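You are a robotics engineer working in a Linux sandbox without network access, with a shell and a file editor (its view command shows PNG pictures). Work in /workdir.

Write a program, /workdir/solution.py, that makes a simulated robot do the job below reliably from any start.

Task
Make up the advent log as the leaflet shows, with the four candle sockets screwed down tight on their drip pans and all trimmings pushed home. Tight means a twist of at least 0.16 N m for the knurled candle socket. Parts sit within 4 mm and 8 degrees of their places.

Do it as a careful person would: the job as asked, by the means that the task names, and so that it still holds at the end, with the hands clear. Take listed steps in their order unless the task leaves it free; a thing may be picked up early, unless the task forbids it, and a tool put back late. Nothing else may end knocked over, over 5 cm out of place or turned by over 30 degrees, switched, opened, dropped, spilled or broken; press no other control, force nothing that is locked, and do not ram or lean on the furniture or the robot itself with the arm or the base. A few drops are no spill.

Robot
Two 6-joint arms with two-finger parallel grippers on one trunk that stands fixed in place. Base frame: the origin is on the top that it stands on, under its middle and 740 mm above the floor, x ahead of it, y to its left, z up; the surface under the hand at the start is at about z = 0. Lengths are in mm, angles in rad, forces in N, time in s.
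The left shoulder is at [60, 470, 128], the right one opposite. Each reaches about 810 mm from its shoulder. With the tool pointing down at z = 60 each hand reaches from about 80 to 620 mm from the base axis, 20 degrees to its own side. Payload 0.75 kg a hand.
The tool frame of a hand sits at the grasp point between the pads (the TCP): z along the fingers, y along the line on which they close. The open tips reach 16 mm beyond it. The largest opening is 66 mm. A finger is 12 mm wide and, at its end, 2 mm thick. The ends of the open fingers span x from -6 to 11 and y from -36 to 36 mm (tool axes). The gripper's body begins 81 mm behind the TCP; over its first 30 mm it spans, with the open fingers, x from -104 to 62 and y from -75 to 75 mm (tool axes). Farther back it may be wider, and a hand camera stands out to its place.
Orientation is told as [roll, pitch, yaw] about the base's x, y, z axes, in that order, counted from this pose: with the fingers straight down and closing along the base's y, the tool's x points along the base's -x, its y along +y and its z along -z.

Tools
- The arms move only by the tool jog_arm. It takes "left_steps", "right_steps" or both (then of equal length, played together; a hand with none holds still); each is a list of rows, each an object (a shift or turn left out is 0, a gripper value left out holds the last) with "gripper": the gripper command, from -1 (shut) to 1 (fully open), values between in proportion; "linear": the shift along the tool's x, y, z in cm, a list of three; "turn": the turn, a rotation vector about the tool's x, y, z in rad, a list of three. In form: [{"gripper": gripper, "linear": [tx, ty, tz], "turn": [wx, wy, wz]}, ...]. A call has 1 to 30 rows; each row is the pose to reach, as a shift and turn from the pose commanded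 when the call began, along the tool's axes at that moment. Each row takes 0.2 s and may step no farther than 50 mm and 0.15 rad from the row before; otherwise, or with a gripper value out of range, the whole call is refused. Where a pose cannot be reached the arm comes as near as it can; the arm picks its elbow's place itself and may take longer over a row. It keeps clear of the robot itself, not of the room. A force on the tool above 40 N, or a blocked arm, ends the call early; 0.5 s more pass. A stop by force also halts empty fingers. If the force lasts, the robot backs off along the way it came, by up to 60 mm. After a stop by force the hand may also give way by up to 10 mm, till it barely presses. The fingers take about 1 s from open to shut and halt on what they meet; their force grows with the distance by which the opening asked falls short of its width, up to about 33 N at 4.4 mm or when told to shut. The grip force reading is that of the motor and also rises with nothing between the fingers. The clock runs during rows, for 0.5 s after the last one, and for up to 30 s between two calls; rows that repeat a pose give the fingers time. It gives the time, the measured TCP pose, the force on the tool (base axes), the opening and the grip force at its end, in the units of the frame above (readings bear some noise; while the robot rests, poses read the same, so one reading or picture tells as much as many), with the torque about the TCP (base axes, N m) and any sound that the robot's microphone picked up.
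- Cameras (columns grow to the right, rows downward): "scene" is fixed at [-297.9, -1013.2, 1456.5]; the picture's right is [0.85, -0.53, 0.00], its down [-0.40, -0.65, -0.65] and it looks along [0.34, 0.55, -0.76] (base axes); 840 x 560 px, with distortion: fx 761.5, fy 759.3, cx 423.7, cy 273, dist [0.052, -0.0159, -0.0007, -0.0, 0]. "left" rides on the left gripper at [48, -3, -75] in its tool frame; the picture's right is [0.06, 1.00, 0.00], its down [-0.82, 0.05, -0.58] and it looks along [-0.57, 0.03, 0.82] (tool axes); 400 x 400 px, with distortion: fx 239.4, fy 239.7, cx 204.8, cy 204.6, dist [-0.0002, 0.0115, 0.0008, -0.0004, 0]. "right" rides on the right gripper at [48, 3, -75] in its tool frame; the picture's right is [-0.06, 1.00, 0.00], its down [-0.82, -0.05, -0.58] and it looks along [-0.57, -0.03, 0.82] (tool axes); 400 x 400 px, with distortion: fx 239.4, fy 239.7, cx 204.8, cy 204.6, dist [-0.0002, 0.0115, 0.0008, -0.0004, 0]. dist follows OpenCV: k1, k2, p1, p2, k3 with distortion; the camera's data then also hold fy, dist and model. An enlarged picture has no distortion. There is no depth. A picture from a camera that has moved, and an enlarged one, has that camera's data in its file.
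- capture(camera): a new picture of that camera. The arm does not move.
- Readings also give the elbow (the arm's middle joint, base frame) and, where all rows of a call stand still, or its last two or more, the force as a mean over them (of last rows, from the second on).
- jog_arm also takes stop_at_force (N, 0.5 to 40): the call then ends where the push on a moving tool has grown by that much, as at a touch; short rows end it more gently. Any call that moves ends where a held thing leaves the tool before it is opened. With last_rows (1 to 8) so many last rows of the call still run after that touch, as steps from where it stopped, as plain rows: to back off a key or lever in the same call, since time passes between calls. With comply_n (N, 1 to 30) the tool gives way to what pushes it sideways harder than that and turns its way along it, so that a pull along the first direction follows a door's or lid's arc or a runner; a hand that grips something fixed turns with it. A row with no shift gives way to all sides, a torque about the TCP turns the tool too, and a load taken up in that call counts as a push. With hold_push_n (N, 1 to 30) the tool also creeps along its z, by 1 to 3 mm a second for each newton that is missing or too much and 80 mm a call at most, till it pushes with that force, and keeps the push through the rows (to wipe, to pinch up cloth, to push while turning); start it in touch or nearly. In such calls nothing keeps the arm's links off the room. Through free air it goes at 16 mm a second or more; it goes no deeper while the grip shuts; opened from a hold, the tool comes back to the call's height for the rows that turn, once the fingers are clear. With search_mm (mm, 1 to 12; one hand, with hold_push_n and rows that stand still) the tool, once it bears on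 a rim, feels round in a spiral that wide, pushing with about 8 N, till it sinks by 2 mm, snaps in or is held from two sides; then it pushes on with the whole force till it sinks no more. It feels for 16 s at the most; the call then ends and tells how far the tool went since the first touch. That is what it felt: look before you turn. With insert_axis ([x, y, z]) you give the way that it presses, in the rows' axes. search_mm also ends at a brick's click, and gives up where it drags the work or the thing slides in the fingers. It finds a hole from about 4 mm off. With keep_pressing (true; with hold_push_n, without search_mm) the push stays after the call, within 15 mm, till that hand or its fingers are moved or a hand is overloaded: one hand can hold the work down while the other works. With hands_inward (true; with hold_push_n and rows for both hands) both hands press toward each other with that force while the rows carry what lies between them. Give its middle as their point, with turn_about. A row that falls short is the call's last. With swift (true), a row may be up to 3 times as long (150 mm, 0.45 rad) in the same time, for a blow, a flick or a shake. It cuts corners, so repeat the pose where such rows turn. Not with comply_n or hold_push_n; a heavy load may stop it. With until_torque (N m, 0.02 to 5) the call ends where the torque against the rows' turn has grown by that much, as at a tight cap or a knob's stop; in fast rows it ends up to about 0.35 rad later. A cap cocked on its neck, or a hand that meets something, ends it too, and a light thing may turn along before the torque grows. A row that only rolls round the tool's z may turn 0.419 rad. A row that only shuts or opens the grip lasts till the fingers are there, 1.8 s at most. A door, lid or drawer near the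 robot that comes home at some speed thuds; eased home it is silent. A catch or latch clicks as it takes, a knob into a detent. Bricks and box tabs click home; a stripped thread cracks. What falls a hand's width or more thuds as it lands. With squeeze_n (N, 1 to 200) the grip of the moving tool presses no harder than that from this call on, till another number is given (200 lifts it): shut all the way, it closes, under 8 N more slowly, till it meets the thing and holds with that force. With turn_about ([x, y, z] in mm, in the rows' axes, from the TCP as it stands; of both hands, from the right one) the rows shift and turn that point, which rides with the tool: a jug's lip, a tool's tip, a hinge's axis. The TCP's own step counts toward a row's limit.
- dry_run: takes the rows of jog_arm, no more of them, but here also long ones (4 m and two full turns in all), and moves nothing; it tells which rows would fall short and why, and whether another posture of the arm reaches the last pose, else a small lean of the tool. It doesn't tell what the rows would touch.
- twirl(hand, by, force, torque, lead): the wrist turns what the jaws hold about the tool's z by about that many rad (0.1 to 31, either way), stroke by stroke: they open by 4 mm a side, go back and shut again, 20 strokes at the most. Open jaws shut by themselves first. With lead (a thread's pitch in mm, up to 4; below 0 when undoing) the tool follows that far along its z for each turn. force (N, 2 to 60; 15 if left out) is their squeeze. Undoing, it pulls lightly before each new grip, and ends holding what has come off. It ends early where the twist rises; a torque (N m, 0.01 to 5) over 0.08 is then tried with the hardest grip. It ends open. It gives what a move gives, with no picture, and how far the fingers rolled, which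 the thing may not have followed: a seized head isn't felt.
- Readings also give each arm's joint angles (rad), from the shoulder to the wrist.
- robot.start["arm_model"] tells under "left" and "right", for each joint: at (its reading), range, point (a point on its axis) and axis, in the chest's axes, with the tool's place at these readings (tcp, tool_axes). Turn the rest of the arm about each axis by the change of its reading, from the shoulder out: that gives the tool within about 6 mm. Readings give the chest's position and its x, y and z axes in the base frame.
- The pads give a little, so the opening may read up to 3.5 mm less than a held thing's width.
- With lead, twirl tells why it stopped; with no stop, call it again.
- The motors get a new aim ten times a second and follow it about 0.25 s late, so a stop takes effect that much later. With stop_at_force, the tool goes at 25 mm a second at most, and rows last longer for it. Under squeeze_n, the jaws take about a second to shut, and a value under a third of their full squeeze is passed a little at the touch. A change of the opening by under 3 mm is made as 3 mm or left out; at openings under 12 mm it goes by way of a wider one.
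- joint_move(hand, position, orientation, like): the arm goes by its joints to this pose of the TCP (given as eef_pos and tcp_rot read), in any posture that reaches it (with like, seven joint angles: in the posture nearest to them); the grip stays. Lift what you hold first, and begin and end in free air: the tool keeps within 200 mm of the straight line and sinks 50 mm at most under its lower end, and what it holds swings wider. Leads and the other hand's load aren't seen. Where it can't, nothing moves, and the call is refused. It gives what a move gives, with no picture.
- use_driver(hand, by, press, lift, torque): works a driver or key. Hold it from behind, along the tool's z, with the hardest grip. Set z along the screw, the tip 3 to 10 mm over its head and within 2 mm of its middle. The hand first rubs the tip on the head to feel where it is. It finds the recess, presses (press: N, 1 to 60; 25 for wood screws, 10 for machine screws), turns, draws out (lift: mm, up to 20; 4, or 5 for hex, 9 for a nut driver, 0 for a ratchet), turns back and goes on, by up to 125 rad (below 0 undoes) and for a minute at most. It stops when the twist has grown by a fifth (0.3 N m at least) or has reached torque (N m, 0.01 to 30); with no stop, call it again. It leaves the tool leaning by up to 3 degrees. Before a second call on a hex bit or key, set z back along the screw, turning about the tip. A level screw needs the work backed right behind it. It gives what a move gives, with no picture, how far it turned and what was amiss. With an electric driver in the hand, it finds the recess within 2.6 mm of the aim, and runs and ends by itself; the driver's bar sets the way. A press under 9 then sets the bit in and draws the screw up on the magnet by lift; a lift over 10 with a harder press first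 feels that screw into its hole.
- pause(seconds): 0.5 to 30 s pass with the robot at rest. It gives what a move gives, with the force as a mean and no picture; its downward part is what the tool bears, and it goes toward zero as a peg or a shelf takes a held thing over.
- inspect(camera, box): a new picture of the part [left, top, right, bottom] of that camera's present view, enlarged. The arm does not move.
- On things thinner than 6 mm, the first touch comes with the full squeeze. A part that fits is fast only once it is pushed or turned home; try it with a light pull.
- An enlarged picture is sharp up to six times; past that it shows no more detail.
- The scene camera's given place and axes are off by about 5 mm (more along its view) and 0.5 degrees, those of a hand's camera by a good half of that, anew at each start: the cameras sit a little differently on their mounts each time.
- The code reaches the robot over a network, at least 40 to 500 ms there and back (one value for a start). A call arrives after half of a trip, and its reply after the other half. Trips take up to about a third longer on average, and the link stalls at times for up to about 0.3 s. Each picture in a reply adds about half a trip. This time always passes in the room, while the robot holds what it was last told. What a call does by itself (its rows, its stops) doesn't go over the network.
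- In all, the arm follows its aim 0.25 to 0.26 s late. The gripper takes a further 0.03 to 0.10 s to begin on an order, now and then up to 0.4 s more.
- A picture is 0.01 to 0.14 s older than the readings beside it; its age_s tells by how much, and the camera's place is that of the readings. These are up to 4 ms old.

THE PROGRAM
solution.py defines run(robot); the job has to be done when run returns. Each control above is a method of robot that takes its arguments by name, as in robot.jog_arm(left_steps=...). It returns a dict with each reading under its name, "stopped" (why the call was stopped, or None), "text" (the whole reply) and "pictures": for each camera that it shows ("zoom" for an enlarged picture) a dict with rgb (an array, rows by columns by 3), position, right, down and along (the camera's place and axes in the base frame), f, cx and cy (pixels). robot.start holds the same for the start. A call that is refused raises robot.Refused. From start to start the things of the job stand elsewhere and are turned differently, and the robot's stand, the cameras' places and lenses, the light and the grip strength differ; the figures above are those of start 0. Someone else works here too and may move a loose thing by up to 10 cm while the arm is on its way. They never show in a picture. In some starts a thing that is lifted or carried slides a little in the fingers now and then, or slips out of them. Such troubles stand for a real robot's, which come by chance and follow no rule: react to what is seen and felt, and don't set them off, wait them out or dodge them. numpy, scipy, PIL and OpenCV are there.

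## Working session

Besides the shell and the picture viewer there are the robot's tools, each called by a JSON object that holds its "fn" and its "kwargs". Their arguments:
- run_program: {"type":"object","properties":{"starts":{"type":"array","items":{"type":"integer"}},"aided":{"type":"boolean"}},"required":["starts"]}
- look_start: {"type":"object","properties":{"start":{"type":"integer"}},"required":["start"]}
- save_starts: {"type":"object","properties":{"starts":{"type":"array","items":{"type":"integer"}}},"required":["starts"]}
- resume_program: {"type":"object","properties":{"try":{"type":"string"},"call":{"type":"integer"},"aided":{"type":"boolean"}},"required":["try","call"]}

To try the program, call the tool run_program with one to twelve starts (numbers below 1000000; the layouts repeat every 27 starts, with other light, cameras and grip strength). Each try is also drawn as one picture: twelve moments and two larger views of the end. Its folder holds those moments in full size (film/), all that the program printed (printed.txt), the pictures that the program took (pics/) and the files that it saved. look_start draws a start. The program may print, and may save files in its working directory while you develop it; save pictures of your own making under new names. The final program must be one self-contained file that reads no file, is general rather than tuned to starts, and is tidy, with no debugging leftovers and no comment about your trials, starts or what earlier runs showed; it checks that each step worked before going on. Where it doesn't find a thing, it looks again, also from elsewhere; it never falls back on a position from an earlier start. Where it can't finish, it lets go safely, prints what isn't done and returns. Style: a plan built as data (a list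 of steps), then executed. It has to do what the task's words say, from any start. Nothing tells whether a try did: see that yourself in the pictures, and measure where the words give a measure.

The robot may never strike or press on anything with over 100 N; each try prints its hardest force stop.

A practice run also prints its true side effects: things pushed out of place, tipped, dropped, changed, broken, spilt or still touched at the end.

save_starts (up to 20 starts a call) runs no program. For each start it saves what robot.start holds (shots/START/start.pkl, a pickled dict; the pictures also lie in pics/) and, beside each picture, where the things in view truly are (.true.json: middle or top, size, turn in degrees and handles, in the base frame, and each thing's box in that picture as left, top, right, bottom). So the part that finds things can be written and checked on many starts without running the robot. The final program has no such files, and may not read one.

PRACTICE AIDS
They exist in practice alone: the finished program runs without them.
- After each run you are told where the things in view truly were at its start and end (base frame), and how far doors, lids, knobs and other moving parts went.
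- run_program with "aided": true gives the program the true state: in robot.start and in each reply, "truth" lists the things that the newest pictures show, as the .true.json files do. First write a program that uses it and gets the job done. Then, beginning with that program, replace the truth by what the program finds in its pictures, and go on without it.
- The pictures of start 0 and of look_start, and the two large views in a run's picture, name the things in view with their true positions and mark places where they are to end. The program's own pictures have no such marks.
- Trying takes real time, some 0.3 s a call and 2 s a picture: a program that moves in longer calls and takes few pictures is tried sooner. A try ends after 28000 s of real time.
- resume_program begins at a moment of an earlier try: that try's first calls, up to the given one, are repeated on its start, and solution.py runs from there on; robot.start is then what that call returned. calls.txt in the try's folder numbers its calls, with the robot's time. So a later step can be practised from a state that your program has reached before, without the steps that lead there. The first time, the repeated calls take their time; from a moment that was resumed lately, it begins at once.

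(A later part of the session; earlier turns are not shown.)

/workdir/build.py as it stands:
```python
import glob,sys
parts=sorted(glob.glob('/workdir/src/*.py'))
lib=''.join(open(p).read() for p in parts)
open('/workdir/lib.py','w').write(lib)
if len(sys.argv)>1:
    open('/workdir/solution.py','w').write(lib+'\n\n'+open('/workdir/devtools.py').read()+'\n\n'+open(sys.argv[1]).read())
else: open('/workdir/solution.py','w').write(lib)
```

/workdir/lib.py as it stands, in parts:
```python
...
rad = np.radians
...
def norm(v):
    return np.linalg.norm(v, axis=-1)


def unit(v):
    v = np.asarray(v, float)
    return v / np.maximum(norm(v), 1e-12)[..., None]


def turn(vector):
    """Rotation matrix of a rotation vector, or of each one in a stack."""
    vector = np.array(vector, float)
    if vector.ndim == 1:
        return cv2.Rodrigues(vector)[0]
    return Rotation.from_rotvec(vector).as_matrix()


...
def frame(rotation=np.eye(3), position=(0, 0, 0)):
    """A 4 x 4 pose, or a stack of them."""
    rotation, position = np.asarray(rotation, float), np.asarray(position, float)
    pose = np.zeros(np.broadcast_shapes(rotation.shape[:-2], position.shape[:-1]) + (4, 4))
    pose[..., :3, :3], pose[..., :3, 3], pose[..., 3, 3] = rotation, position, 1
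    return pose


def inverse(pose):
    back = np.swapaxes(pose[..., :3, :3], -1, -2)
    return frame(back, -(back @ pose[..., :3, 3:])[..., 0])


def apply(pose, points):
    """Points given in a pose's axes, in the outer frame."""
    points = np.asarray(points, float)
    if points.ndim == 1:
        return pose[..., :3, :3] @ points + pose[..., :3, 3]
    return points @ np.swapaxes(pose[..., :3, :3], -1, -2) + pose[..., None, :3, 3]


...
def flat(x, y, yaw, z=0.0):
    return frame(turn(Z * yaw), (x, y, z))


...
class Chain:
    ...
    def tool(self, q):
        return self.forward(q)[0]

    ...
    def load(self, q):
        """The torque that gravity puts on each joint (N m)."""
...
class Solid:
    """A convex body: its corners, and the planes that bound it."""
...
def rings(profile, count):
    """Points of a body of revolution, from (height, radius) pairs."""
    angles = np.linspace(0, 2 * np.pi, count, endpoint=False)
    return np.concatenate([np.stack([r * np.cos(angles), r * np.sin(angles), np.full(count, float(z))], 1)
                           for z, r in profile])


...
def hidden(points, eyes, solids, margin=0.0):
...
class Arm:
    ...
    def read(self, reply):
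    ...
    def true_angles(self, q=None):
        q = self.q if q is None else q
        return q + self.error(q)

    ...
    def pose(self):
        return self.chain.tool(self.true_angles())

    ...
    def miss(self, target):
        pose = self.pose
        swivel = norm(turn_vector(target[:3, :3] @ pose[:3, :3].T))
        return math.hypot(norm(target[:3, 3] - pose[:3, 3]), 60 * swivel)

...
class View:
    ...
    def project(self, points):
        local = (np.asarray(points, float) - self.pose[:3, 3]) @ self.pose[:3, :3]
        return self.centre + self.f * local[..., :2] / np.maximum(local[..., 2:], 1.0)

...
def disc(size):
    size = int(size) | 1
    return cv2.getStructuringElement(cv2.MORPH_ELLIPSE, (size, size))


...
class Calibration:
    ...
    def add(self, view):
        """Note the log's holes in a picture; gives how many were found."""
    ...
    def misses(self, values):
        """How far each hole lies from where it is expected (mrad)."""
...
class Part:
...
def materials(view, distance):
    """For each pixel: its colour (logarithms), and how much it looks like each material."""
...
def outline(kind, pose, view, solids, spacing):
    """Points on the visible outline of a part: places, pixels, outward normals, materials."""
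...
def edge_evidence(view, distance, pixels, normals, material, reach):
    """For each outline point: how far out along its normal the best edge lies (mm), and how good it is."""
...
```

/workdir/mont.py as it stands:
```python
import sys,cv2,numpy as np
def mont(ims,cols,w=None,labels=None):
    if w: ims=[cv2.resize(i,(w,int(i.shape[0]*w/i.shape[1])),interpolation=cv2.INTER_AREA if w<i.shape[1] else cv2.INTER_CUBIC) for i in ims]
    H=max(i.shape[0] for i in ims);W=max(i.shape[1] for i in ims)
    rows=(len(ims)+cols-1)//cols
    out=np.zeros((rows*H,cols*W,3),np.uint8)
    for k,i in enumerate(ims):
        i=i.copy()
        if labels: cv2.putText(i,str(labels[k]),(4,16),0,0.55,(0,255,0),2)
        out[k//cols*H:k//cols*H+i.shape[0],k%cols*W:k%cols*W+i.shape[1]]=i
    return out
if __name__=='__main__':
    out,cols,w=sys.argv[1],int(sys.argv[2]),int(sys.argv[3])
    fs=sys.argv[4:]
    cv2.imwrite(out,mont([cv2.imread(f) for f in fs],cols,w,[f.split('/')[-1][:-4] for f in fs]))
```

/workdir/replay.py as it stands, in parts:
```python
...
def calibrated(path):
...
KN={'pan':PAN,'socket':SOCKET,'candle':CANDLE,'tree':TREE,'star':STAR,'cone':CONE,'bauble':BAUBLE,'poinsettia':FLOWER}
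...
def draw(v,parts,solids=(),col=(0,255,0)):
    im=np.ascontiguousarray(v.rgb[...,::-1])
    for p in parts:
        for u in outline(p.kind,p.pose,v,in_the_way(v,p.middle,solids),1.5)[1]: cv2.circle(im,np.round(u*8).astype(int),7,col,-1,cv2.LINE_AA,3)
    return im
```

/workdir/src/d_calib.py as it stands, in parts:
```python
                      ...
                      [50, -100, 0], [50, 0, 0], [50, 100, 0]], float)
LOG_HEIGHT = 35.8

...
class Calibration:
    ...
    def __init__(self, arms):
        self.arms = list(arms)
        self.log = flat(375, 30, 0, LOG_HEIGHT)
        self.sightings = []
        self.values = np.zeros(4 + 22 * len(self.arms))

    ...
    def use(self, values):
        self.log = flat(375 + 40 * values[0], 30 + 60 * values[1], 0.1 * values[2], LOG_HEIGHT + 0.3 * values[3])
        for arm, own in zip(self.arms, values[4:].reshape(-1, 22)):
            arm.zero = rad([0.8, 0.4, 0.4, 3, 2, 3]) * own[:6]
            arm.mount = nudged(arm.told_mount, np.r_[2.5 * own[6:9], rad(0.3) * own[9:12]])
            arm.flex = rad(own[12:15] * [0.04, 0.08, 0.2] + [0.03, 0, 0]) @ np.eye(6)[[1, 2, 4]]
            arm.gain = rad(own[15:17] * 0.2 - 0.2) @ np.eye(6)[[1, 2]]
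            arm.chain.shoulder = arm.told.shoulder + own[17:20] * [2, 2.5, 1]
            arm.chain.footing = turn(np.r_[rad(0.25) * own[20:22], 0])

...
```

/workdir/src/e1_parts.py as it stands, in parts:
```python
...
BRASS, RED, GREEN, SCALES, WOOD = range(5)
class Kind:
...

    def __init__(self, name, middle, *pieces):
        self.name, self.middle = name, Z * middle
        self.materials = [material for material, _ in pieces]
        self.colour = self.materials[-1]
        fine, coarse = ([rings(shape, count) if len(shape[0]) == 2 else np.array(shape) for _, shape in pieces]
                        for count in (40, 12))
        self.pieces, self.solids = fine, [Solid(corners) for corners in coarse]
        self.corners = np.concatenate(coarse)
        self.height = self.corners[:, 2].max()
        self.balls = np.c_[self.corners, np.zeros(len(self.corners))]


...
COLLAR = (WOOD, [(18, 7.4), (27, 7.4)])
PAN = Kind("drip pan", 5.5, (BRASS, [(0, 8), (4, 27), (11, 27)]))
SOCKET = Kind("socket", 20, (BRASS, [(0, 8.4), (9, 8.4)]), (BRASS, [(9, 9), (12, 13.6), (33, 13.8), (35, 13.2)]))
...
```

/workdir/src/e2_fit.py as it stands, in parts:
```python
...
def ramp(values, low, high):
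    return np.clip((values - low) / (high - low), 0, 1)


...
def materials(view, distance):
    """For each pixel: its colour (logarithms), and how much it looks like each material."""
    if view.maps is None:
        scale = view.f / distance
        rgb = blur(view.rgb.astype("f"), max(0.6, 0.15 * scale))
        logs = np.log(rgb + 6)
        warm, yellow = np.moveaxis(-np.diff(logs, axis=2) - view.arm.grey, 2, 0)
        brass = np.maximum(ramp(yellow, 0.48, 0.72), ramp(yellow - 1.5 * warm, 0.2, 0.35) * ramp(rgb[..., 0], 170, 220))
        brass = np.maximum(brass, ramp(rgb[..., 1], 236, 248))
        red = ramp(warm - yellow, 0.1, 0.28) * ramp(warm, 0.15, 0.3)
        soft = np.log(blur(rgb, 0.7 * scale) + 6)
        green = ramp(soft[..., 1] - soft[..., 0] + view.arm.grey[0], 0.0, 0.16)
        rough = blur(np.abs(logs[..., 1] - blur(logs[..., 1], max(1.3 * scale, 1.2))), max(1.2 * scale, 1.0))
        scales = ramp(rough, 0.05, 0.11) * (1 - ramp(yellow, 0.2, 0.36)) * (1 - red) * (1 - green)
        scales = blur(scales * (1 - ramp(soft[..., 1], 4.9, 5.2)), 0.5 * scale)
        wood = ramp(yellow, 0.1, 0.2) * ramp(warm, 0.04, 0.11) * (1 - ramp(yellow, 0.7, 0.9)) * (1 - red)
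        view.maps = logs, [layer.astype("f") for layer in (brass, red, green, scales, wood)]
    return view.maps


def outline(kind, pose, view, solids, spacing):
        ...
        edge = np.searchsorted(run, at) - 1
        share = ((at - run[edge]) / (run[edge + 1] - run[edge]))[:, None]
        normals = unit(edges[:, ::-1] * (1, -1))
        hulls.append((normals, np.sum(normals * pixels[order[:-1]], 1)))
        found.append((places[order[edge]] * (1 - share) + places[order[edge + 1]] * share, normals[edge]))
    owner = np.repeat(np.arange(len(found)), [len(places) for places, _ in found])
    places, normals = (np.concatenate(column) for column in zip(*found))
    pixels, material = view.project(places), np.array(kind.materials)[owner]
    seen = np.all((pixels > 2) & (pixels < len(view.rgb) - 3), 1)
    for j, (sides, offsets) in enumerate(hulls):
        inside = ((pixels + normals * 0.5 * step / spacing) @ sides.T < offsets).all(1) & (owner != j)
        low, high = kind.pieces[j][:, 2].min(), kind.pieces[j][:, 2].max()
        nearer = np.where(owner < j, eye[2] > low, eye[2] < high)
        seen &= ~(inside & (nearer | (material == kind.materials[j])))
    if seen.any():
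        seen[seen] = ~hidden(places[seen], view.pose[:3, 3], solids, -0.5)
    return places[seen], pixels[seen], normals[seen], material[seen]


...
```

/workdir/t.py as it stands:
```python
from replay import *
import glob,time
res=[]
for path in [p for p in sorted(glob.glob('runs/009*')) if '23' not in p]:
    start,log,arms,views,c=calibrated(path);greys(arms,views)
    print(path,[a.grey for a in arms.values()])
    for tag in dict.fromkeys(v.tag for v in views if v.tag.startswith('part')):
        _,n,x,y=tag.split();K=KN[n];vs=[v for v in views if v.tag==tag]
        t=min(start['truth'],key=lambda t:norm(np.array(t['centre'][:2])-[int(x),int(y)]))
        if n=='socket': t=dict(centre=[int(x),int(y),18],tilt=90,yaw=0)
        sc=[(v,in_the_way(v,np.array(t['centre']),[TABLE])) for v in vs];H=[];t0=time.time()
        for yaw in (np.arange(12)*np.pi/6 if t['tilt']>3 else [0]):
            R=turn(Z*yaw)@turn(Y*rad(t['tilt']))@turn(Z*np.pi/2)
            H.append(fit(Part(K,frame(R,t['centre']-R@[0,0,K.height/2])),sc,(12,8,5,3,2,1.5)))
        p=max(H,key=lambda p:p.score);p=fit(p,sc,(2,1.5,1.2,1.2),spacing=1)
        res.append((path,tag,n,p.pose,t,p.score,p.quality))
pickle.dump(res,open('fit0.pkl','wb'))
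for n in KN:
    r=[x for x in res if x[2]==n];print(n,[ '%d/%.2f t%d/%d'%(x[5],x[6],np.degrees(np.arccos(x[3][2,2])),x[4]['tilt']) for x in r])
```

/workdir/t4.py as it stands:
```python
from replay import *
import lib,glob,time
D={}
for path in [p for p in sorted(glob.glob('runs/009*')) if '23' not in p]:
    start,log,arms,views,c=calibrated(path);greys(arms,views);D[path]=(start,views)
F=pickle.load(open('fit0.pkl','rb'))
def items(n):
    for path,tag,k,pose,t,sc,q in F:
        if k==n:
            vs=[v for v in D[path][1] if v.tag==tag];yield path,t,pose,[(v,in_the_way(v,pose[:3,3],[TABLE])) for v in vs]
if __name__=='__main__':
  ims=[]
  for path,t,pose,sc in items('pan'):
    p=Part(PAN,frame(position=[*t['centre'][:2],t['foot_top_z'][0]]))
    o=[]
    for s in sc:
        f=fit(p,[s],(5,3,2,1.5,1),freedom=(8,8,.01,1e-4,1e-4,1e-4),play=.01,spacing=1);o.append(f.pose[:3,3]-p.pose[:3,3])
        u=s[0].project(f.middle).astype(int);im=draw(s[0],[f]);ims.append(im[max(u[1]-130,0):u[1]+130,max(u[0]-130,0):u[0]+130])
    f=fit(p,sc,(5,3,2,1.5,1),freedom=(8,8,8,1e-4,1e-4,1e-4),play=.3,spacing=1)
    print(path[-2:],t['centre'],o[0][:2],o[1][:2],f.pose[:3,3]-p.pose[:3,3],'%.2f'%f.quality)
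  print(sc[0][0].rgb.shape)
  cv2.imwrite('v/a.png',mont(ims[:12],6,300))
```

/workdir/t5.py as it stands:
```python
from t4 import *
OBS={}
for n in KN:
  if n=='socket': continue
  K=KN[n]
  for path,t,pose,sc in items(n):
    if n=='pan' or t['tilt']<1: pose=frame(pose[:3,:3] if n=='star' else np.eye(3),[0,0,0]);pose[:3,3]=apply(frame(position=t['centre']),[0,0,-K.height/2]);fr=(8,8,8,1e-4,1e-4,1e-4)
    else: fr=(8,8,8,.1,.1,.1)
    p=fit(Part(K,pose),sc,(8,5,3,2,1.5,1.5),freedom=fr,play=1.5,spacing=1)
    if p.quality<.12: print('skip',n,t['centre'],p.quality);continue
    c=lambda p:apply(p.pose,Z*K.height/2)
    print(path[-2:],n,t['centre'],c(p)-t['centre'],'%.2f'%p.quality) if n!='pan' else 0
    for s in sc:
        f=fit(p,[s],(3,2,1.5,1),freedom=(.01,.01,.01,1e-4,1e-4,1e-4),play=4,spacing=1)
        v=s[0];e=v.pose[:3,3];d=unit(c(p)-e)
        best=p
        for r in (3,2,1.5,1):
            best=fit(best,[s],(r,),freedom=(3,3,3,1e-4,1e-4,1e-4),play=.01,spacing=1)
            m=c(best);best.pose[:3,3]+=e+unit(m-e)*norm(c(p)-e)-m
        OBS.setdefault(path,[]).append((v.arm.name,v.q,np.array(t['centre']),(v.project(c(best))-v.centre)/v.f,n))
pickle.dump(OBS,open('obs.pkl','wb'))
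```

```bash
cd /workdir && cat > t6.py <<'E'
from replay import *
import lib,glob,time
OBS=pickle.load(open('obs.pkl','rb'));S={}
for path in OBS:
    start,log,arms,views,c=calibrated(path);c.solve=lambda:0
    for v in views:
        if v.tag in('cal','survey'):
            c.sightings+= [(v,)*3]*0
    c.sightings=[(type('o',(),dict(arm=a)),0,0) for a in arms.values() for _ in range(5)]
    for v in views:
        if v.tag in('cal','survey'): c.add(v)
    c.sightings=c.sightings[10:]
    S[path]=(arms,c)
pickle.dump({p:[(v.arm.name,v.q,h,(d-v.centre)/v.f) for v,h,d in S[p][1].sightings] for p in S},open('holes.pkl','wb'))
KZ=dict(pan=-1.0,candle=1.5,tree=0,star=0,cone=1,bauble=0,poinsettia=2)
for path,(arms,c) in S.items():
    def res(x,show=0):
        v=x[:48];m=c.misses(v)
        c.log[:3,:3]=turn([x[50]*.01,x[51]*.01,0])@c.log[:3,:3];c.log[2,3]+=x[52];use=c.use;c.use=lambda v:0;m=c.misses(v)/1.3;c.use=use
        o=[]
        for a in arms.values():
            ob=[b for b in OBS[path] if b[0]==a.name and not(b[4]=='tree' and b[2][2]>30)]
            cam=a.chain.tool(a.true_angles(np.array([b[1] for b in ob])))@a.mount
            P=np.array([b[2]+[x[48],x[49],KZ[b[4]]] for b in ob]);l=(inverse(cam)@np.c_[P,np.ones(len(P))][...,None])[...,0]
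            o.append(1000*(l[:,:2]/l[:,2:3]-np.array([b[3] for b in ob]))/3.5)
        o=np.concatenate(o);rb=lambda m:(m/(1+(norm(m)[:,None]/3)**2)**.25).ravel()
        if show: print('rms',m.std()*1.3,o.std()*3.5)
        return np.r_[rb(m),rb(o),v,x[48:]*.05]
    x=least_squares(res,np.r_[c.values,np.zeros(5)],method='lm',xtol=1e-4,ftol=1e-4).x
    print(path,'shift',x[48:50],'tilt deg',np.degrees(x[50:52]*.01),'z',c.log[2,3]);res(x,1)
    for k in (0,1): print('  ',x[4+22*k:26+22*k],'\n  old',c.values[4+22*k:26+22*k][12:])
E
python3 t6.py
```

```text
runs/009_start0 shift [ 1.86 -0.78] tilt deg [-0.07 -0.37] z 36.38151068638568
rms 1.0044039817926889 2.2411010065815606
   [-0.53 -0.98 -0.28  0.42  0.11  0.76  0.39  0.19 -1.3  -0.11 -0.31  0.05  0.04 -0.36 -0.06  0.1   0.79  0.4  -0.49 -1.62 -0.48  0.99] 
  old [ 0.1  -0.56 -0.26  0.2   0.68  0.14 -0.59 -0.41 -0.76  1.96]
   [ 1.33 -0.13 -0.41 -1.13 -0.08 -1.1  -0.44 -1.35  0.24  1.07  0.48  0.02  0.41 -1.    0.2   0.17  0.8  -0.42  0.51 -0.77 -0.71 -0.32] 
  old [ 0.38 -1.1   0.02  0.28  0.74 -0.15  0.6  -0.49 -0.13  0.88]
runs/009_start10 shift [7.7  1.36] tilt deg [-0.11 -0.31] z 36.422959069277496
rms 1.01446605102215 2.0308716855696054
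   [-1.55 -0.6   1.23  1.22 -1.04  1.39  2.34 -0.24 -1.59 -0.31 -0.73  0.15  0.35 -0.73  0.01  0.14  0.79  0.6  -0.12 -1.01 -0.06 -0.93] 
  old [ 0.4  -0.9  -0.19  0.16  0.69 -0.2  -0.15  0.35 -0.14  0.1 ]
   [-0.24 -0.42 -0.05  0.26 -1.41  0.28 -1.23 -0.18  0.11  0.21  0.2   0.04  0.26 -0.19  0.1  -0.11  0.73 -0.65  0.12  0.01 -0.01 -0.38] 
  old [ 0.25 -0.23  0.09 -0.04  0.67  0.19  0.16 -0.18  0.54  0.66]
runs/009_start19 shift [-4.26  0.8 ] tilt deg [-0.13 -0.19] z 36.00800429489643
rms 1.0527471911514799 2.675958827625847
   [ 0.73 -0.23  0.31 -0.69  0.51  0.9   1.07  0.59 -0.59  1.09 -0.56  0.02  0.03 -0.28 -0.21 -0.05  0.7   0.1   1.24 -1.65 -1.02 -0.34] 
  old [ 0.09 -0.46 -0.51  0.06  0.54 -0.09  1.11 -0.72 -0.88  0.06]
   [-1.41 -1.06  0.47  1.33  0.75 -0.14  0.91 -1.11  1.26 -0.13 -0.39  0.1   0.3  -0.82 -0.2   0.1   0.65 -0.08 -1.23 -0.12  1.09  1.  ] 
  old [ 0.31 -0.81 -0.41  0.2   0.6   0.09 -1.09 -0.5   1.64  1.78]
runs/009_start20 shift [-1.46 -0.55] tilt deg [-0.16 -0.35] z 36.162092746123605
rms 1.0217720064118658 3.530780382486171
   [ 0.72 -0.89  0.58 -0.65  0.11 -0.14 -0.67 -0.34  1.1   0.64  0.62  0.02 -0.34 -0.16  0.33  0.15  0.42 -0.43  0.28 -1.72 -1.02  0.13] 
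  old [-0.31 -0.33 -0.06  0.36  0.2   0.07  0.12 -0.32 -0.86  1.06]
   [ 0.02 -0.64  1.37  0.07 -0.16  0.22 -0.27  0.35  0.44  0.85  0.41 -0.01  0.03 -0.17  0.32  0.64  0.93  0.44 -0.27  0.75  0.18 -0.54] 
  old [-0.01 -0.22  0.14  0.75  0.77 -0.07 -0.11  0.29  0.93  0.72]
runs/009_start25 shift [-0.1  -0.81] tilt deg [-0.11 -0.28] z 36.37400461894745
rms 1.0239523107352477 3.3822759816729064
   [-0.96 -0.37  0.76  0.74 -0.08 -0.51  0.34  0.44  0.   -0.04 -0.27 -0.1   0.26 -0.1   0.36  0.26  0.59  0.47 -0.75 -1.29  0.13 -1.27] 
  old [ 0.3  -0.23  0.16  0.32  0.49  0.05 -0.82 -0.1   0.05 -0.46]
   [ 1.07 -0.51  1.01 -0.88 -0.19 -0.01  1.19 -0.07  0.73 -0.24  0.45  0.01  0.01 -0.29  0.31  0.32  0.75 -0.47  0.77  0.48 -1.11 -0.61] 
  old [ 0.08 -0.45  0.23  0.33  0.68 -0.05  0.83  0.08 -0.24  0.33]
```

```bash
cd /workdir && python3 - <<'E'
import re
s=open('src/d_calib.py').read()
s=s.replace("LOG_HEIGHT = 35.8","LOG_HEIGHT = 36.2\nLOG_LEAN = frame(turn(rad([-0.1, -0.3, 0])))")
s=s.replace("self.log = flat(375 + 40 * values[0], 30 + 60 * values[1], 0.1 * values[2], LOG_HEIGHT + 0.3 * values[3])","self.log = flat(378 + 40 * values[0], 30 + 60 * values[1], 0.1 * values[2], LOG_HEIGHT) @ LOG_LEAN")
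s=s.replace("self.values = np.zeros(4 + 22","self.values = np.zeros(3 + 22").replace("values[4:].reshape(-1, 22)","values[3:].reshape(-1, 22)")
s=s.replace("rad(own[12:15] * [0.04, 0.08, 0.2] + [0.03, 0, 0])","rad(own[12:15] * [0.02, 0.04, 0.1] + [0.036, -0.03, 0])")
s=s.replace("rad(own[15:17] * 0.2 - 0.2)","rad(own[15:17] * 0.08 - [0.16, 0.05])")
s=s.replace("rad(0.25) * own[20:22]","rad(0.15) * own[20:22]")
open('src/d_calib.py','w').write(s)
E
python3 build.py && rm runs/009*/cal.pkl && python3 t4.py && python3 t5.py | awk '{print $1,$2,$3,$4,$5,$6,$7,$8,$9,$10,$11}' | grep -E 'tree|star|bauble'
```

```text
t0 [190.0, 285.0, 6.0] [2.87 0.19] [-0.17 -1.13] [ 2.26 -1.15 -2.37] 0.17
t0 [262.0, 289.0, 24.0] [2.68 0.13] [ 0.06 -1.06] [ 1.95 -0.43 -1.98] 0.22
t0 [436.0, 289.0, 24.0] [0.8  1.16] [ 0.19 -1.45] [ 1.41 -0.57 -1.97] 0.24
t0 [550.0, 419.0, 6.0] [0.21 0.53] [2.71 0.68] [ 1.18 -1.13 -3.13] 0.22
10 [184.0, 45.0, 6.0] [ 3.94 -1.24] [6.29 2.03] [3.92 1.55 2.19] 0.03
10 [260.0, 303.0, 24.0] [ 5.2  -1.33] [4.83 1.97] [ 7.05  2.75 -2.26] 0.23
10 [550.0, 452.0, 6.0] [4.99 4.14] [4.07 1.24] [ 5.96  2.52 -3.25] 0.21
10 [556.0, 323.0, 6.0] [5.1  4.62] [4.65 1.61] [ 6.36  3.06 -3.4 ] 0.18
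19 [266.0, 305.0, 24.0] [-2.82  2.23] [-5.87 -0.04] [-3.4   0.95 -2.63] 0.20
19 [334.0, 304.0, 24.0] [-4.9  -0.65] [-5.79  0.75] [-4.45  1.35 -1.6 ] 0.23
19 [402.0, 304.0, 24.0] [-4.27  2.25] [-6.46  0.25] [-4.49  1.19 -2.39] 0.20
19 [537.0, 471.0, 6.0] [-4.98  1.45] [-2.84  2.44] [-4.54  0.3  -2.07] 0.24
20 [194.0, 110.0, 6.0] [-0.53  0.83] [-2.52 -0.07] [-0.89 -0.76 -1.85] 0.15
20 [251.0, 296.0, 24.0] [ 0.9 -0.2] [-2.56 -1.69] [ 0.33 -1.84 -2.83] 0.21
20 [438.0, 271.0, 24.0] [-2.33 -1.68] [-3.24 -2.06] [-2.31 -1.84 -1.04] 0.22
20 [480.0, 377.0, 24.0] [-1.89 -1.06] [-2.48 -3.39] [-1.49 -2.12 -1.8 ] 0.20
25 [205.0, 20.0, 6.0] [0.52 0.62] [-1.03 -0.41] [ 0.15 -0.75 -1.45] 0.17
25 [262.0, 289.0, 24.0] [-0.14  1.25] [-2.52 -1.39] [-0.19 -0.42 -2.55] 0.21
25 [396.0, 328.0, 24.0] [-2.11  2.06] [-2.56 -1.09] [-0.56  0.03 -2.68] 0.20
25 [556.0, 431.0, 6.0] [-2.09  1.74] [0.33 1.07] [-0.87 -0.42 -4.06] 0.22
(400, 400, 3)
t0 tree [519.0, -251.0, 14.0] [ 2.34 0.43 -1.05] 0.39 
t0 tree [700.0, -202.0, 14.0] [ 1.67 1.04 -3.14] 0.41 
10 tree [500.0, -54.0, 14.0] [ 7.58 3.34 -1.77] 0.41 
10 tree [608.0, -309.0, 14.0] [ 8.86 4.43 -1.4 ] 0.37
19 tree [466.0, -355.0, 54.0] [-3.81 1.02 -5. ] 0.12 
19 tree [564.0, -258.0, 14.0] [-4.15 2.86 -1.07] 0.37  
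20 tree [370.0, -214.0, 14.0] [-2.18 -0.29 -1.58] 0.35  
20 tree [614.0, -304.0, 14.0] [-2.79 -0.46 -1.69] 0.38  
25 tree [466.0, -355.0, 54.0] [-0. 0.72 -5.47] 0.15  
25 tree [579.0, -361.0, 14.0] [ 0.53 1.43 -3.22] 0.36 
t0 star [581.0, -388.0, 7.0] [ 2.15 0.5 -2.44] 0.44 
10 star [535.0, -264.0, 7.0] [ 9.12 3.98 -2.09] 0.43 
19 star [466.0, -275.0, 52.0] [-3.47 1.98 -1.5 ] 0.36 
20 star [493.0, -168.0, 7.0] [-2.07 -0.64 -2.18] 0.43  
25 star [466.0, -275.0, 52.0] [ 0.23 1.16 -2.13] 0.39 
t0 bauble [244.0, -8.0, 11.0] [ 1.68 0.17 -0.17] 0.46 
t0 bauble [419.0, -219.0, 11.0] [ 1.51 -0.38 -0.09] 0.39 
10 bauble [164.0, -319.0, 11.0] [ 9.16 2.03 -0.67] 0.47 
10 bauble [235.0, -144.0, 11.0] [ 8.16 1.99 -0.36] 0.47 
19 bauble [209.0, -89.0, 11.0] [-4.32 1.67 -0.32] 0.45  
19 bauble [361.0, -214.0, 23.0] [-3.95 0.92 0.35] 0.38  
20 bauble [330.0, -355.0, 35.0] [-2.03 -0.3 -0.77] 0.41  
25 bauble [213.0, -182.0, 11.0] [-0.39 0.01 -0.34] 0.48  
25 bauble [545.0, -252.0, 11.0] [-0.86 1.52 -1.2 ] 0.46 
```

View /workdir/v/a.png

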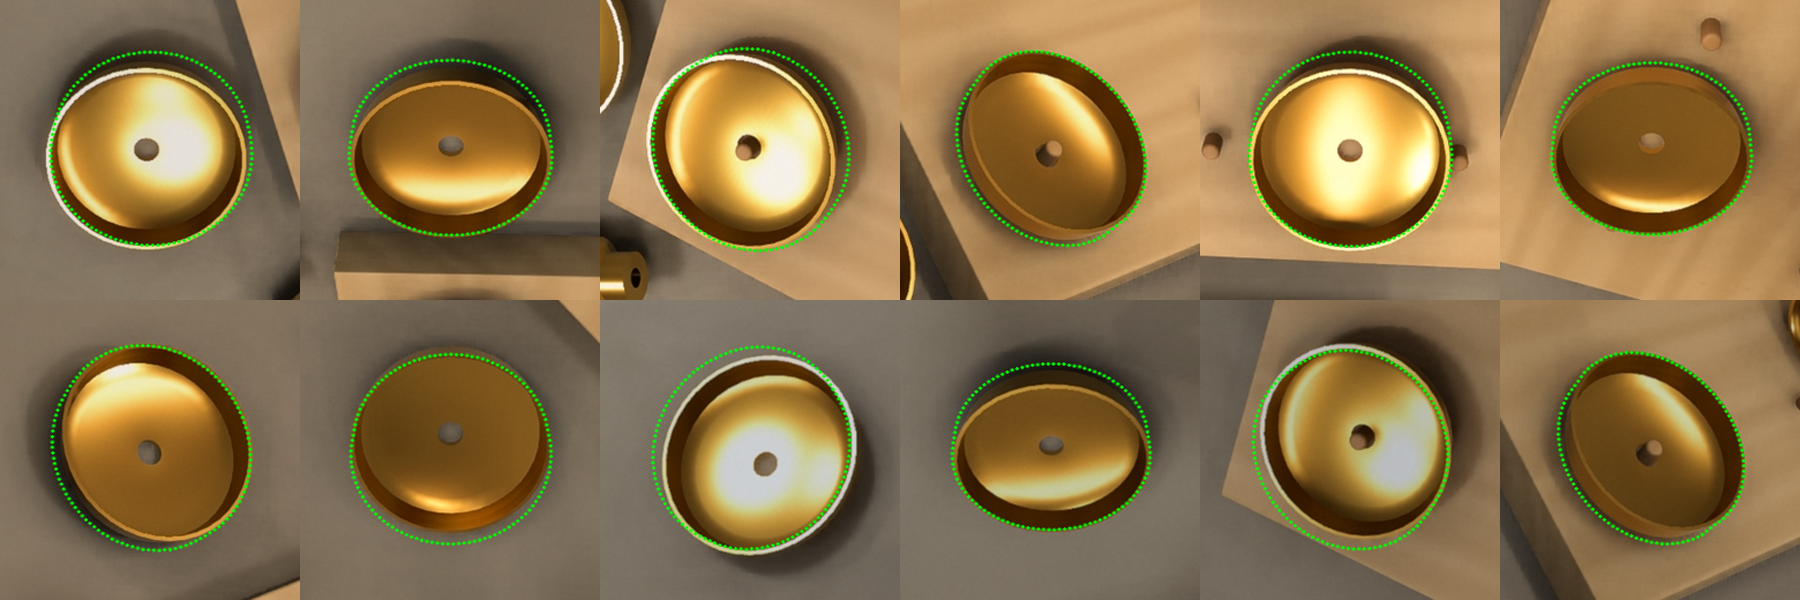

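```bash
cd /workdir && python3 - <<'E'
s=open('src/e1_parts.py').read()
s=s.replace('''    def __init__(self, name, middle, *pieces):''','''    def __init__(self, name, middle, *pieces, seen=None, bore=None):''')
s=s.replace('''        self.pieces, self.solids = fine, [Solid(corners) for corners in coarse]
''','''        self.pieces, self.solids = [rings(seen, 40)] if seen else fine, [Solid(corners) for corners in coarse]
        self.bore = bore and rings([bore], 24)
''')
s=s.replace('''(BRASS, [(0, 8), (4, 27), (11, 27)]))''','''(BRASS, [(0, 8), (4, 27), (11, 27)]), seen=[(11, 27)], bore=(1.2, 3.3))''')
open('src/e1_parts.py','w').write(s)
s=open('src/e2_fit.py').read()
s=s.replace('''        brass = np.maximum(brass, ramp(rgb[..., 1], 236, 248))
''','''        gleam = cv2.morphologyEx(logs[..., 1], cv2.MORPH_TOPHAT, disc(3 * scale + 2))
        brass = np.maximum.reduce([brass, ramp(rgb[..., 1], 236, 248), ramp(gleam, 0.1, 0.25) * ramp(rgb[..., 1], 140, 180)])
''')
s=s.replace('''    if seen.any():
        seen[seen] = ~hidden(places[seen], view.pose[:3, 3], solids, -0.5)
    return places[seen], pixels[seen], normals[seen], material[seen]
''','''    if kind.bore is not None and eye[2] > 0.5 * norm(eye[:2]):
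        edge = apply(pose, kind.bore)
        inward = unit(view.project(edge.mean(0)) - view.project(edge))
        places, normals = np.r_[places, edge], np.r_[normals, inward]
        material, seen = np.r_[material, [kind.colour] * len(edge)], np.r_[seen, [True] * len(edge)]
        pixels = view.project(places)
    seen &= np.all((pixels > 2) & (pixels < len(view.rgb) - 3), 1)
    if seen.any():
        seen[seen] = ~hidden(places[seen], view.pose[:3, 3], solids, -0.5)
    return places[seen], pixels[seen], normals[seen], material[seen]
''').replace("    seen = np.all((pixels > 2) & (pixels < len(view.rgb) - 3), 1)\n","    seen = np.ones(len(places), bool)\n")
open('src/e2_fit.py','w').write(s)
E
python3 build.py && sed -i 's/(5,3,2,1.5,1),freedom=(8,8,.01/(9,5,3,2,1.5,1),freedom=(8,8,.01/; s/(5,3,2,1.5,1),freedom=(8,8,8,1e-4,1e-4,1e-4),play=.3/(9,5,3,2,1.5,1,1),freedom=(8,8,8,.3,.3,.3),play=.5/; s/%f.quality)/%f.quality,np.degrees(f.axis[:2]))/' t4.py && python3 t4.py
```

```text
t0 [190.0, 285.0, 6.0] [ 0.94 -0.53] [ 0.16 -0.92] [ 1.11 -1.06 -1.18] 0.36 [-0.05  0.9 ]
t0 [262.0, 289.0, 24.0] [ 0.74 -0.29] [ 0.08 -1.03] [ 0.69 -0.7  -0.83] 0.36 [1.51 0.68]
t0 [436.0, 289.0, 24.0] [ 0.77 -0.27] [ 0.05 -1.49] [ 0.89 -0.92 -0.89] 0.38 [0.62 1.  ]
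t0 [550.0, 419.0, 6.0] [0.37 0.03] [ 0.44 -1.67] [ 1.49 -1.11 -3.93] 0.50 [1.14 0.56]
10 [184.0, 45.0, 6.0] [6.69 2.09] [6.58 2.04] [ 6.85  1.92 -0.24] 0.31 [0.91 0.67]
10 [260.0, 303.0, 24.0] [5.73 3.78] [4.89 2.01] [ 5.92  2.43 -2.12] 0.32 [-3.96 -2.62]
10 [550.0, 452.0, 6.0] [5.29 3.59] [5.07 2.  ] [ 6.34  2.52 -4.08] 0.49 [1.32 0.53]
10 [556.0, 323.0, 6.0] [5.27 4.13] [5.52 2.24] [ 5.74  2.95 -2.79] 0.46 [1.83 0.59]
19 [266.0, 305.0, 24.0] [-4.61  1.4 ] [-6.07  0.08] [-4.07  0.76 -2.6 ] 0.35 [-4.28 -0.56]
19 [334.0, 304.0, 24.0] [-4.57  2.16] [-5.87  0.74] [-4.35  1.41 -1.64] 0.37 [-0.4   0.69]
19 [402.0, 304.0, 24.0] [-4.45  1.83] [-6.43  0.19] [-4.31  1.   -2.14] 0.36 [-0.05  0.51]
19 [537.0, 471.0, 6.0] [-4.78  0.92] [-4.96  0.16] [-4.44  0.39 -2.36] 0.51 [1.28 0.58]
20 [194.0, 110.0, 6.0] [-1.53 -0.47] [-2.2  -0.25] [-1.57 -0.5  -0.09] 0.44 [0.66 0.79]
20 [251.0, 296.0, 24.0] [-1.11 -0.84] [-2.51 -1.63] [-1.22 -1.7  -1.8 ] 0.33 [0.1  0.58]
20 [438.0, 271.0, 24.0] [-2.34 -1.57] [-2.89 -1.88] [-2.16 -1.77 -0.72] 0.42 [0.44 1.05]
20 [480.0, 377.0, 24.0] [-1.73 -2.35] [-2.37 -3.26] [-1.57 -2.65 -1.  ] 0.41 [0.45 1.12]
25 [205.0, 20.0, 6.0] [-0.79 -0.09] [-0.79 -0.4 ] [-0.79 -0.28  0.67] 0.37 [1.06 1.47]
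25 [262.0, 289.0, 24.0] [-1.51 -0.02] [-2.64 -1.37] [-0.95 -0.5  -2.49] 0.34 [-3.8  -1.17]
25 [396.0, 328.0, 24.0] [-0.88  0.25] [-2.45 -1.18] [-0.56 -0.63 -2.12] 0.37 [-0.92  1.04]
25 [556.0, 431.0, 6.0] [-1.89  0.97] [-1.9  -1.34] [-0.56 -0.41 -4.93] 0.50 [1.14 0.11]
(400, 400, 3)
```

```bash
cd /workdir && python3 t.py | tail -8 && cat > t7.py <<'E'
from t4 import *
ims=[]
for spec in sys.argv[1:]:
  n,a,b=spec.split(':')
  for path,t,pose,sc in list(items(n))[int(a):int(b)]:
    f=Part(KN[n],pose)
    for s in sc:
        u=s[0].project(f.middle).astype(int);h=100 if n=='socket' else 150;im=draw(s[0],[f]);ims.append(im[max(u[1]-h,0):u[1]+h,max(u[0]-h,0):u[0]+h])
cv2.imwrite('v/a.png',mont(ims,6,300))
E
python3 t7.py socket:0:12
```

```text
pan ['68/0.36 t0/0', '68/0.36 t1/0', '72/0.39 t1/0', '85/0.50 t0/0', '59/0.31 t1/0', '61/0.32 t4/0', '85/0.50 t1/0', '78/0.46 t1/0', '66/0.35 t4/0', '71/0.38 t0/0', '68/0.36 t0/0', '88/0.52 t1/0', '83/0.44 t0/0', '64/0.34 t1/0', '79/0.42 t1/0', '77/0.41 t1/0', '70/0.37 t1/0', '68/0.36 t2/0', '70/0.37 t1/0', '86/0.51 t0/0']
socket ['30/0.26 t94/90', '23/0.20 t128/90', '51/0.41 t93/90', '23/0.20 t93/90', '29/0.24 t93/90', '32/0.26 t91/90', '54/0.43 t90/90', '29/0.24 t89/90', '28/0.22 t87/90', '24/0.20 t93/90', '38/0.31 t91/90', '26/0.22 t95/90', '31/0.27 t95/90', '28/0.24 t94/90', '31/0.25 t82/90', '24/0.22 t92/90', '26/0.21 t81/90', '24/0.20 t95/90', '19/0.15 t77/90', '35/0.28 t90/90']
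candle ['44/0.28 t2/0', '43/0.27 t2/0', '43/0.27 t2/0', '47/0.29 t2/0', '42/0.26 t2/0']
tree ['86/0.39 t105/105', '85/0.41 t104/104', '89/0.41 t104/104', '78/0.36 t104/105', '15/0.10 t2/0', '81/0.37 t104/104', '80/0.33 t104/104', '90/0.38 t104/105', '19/0.13 t1/0', '77/0.36 t105/104']
star ['106/0.43 t92/92', '107/0.41 t92/92', '60/0.35 t0/0', '104/0.42 t92/92', '67/0.38 t0/0']
cone ['15/0.11 t11/0', '18/0.13 t4/0', '55/0.28 t89/90', '15/0.11 t2/0', '14/0.11 t0/0', '13/0.10 t3/0', '17/0.12 t12/0', '16/0.12 t1/0', '19/0.12 t50/37', '17/0.12 t4/0']
bauble ['68/0.46 t73/73', '62/0.39 t74/73', '75/0.47 t72/73', '71/0.47 t73/73', '71/0.45 t72/73', '58/0.38 t41/41', '52/0.41 t0/0', '77/0.48 t72/73', '79/0.46 t72/73']
poinsettia ['33/0.23 t1/0', '29/0.20 t1/0', '47/0.29 t56/58', '30/0.20 t1/0']
```

View /workdir/v/a.png

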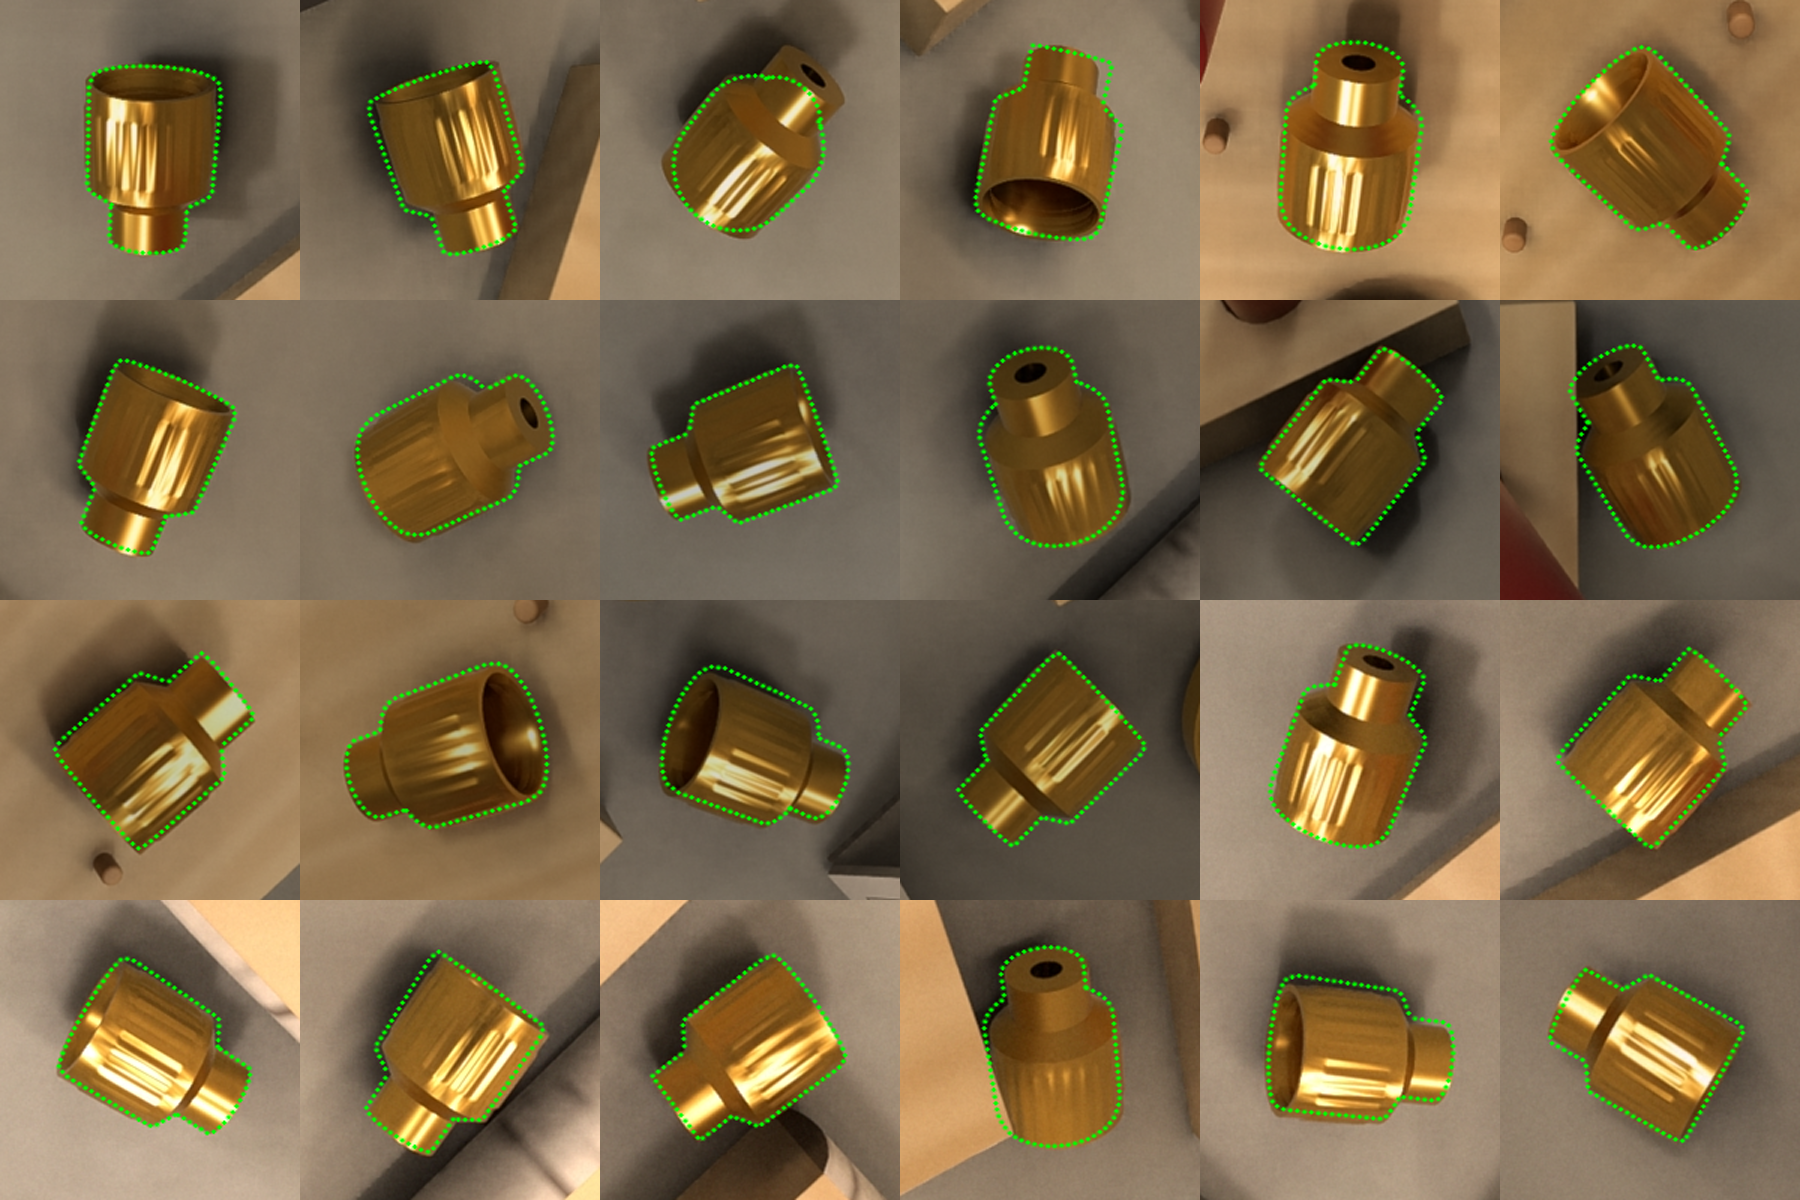

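```bash
cd /workdir && cat > t8.py <<'E'
from t4 import *
ims=[]
for spec in sys.argv[1:]:
  n,k=spec.split(':')
  path,t,pose,sc=list(items(n))[int(k)]
  f=Part(KN[n],pose)
  for v,so in sc:
        u=v.project(f.middle).astype(int);h=90 if n=='socket' else 130;d=norm(f.middle-v.pose[:3,3]);w=np.s_[max(u[1]-h,0):u[1]+h,max(u[0]-h,0):u[0]+h]
        pl,px,nr,m=outline(f.kind,f.pose,v,so,1.5);miss,good=edge_evidence(v,d,px,nr,m,2.)
        im=cv2.resize(v.rgb[...,::-1],None,fx=2,fy=2,interpolation=cv2.INTER_CUBIC)
        for p,g in zip(px+nr*miss[:,None]*v.f/d,good): cv2.circle(im,np.round((p*2+.5)*8).astype(int),12,(0,255,0) if g>.3 else (0,255,255) if g>0 else (0,0,255),-1,cv2.LINE_AA,3)
        ims.append(im[max(u[1]-h,0)*2:(u[1]+h)*2,max(u[0]-h,0)*2:(u[0]+h)*2])
        ims.append(cv2.cvtColor((materials(v,d)[1][f.kind.colour][w]*255).astype('u1'),cv2.COLOR_GRAY2BGR))
cv2.imwrite('v/a.png',mont(ims,6,300))
E
python3 t8.py socket:1 socket:3 socket:9 socket:11 cone:0 tree:4
```

```text
(no output)
```

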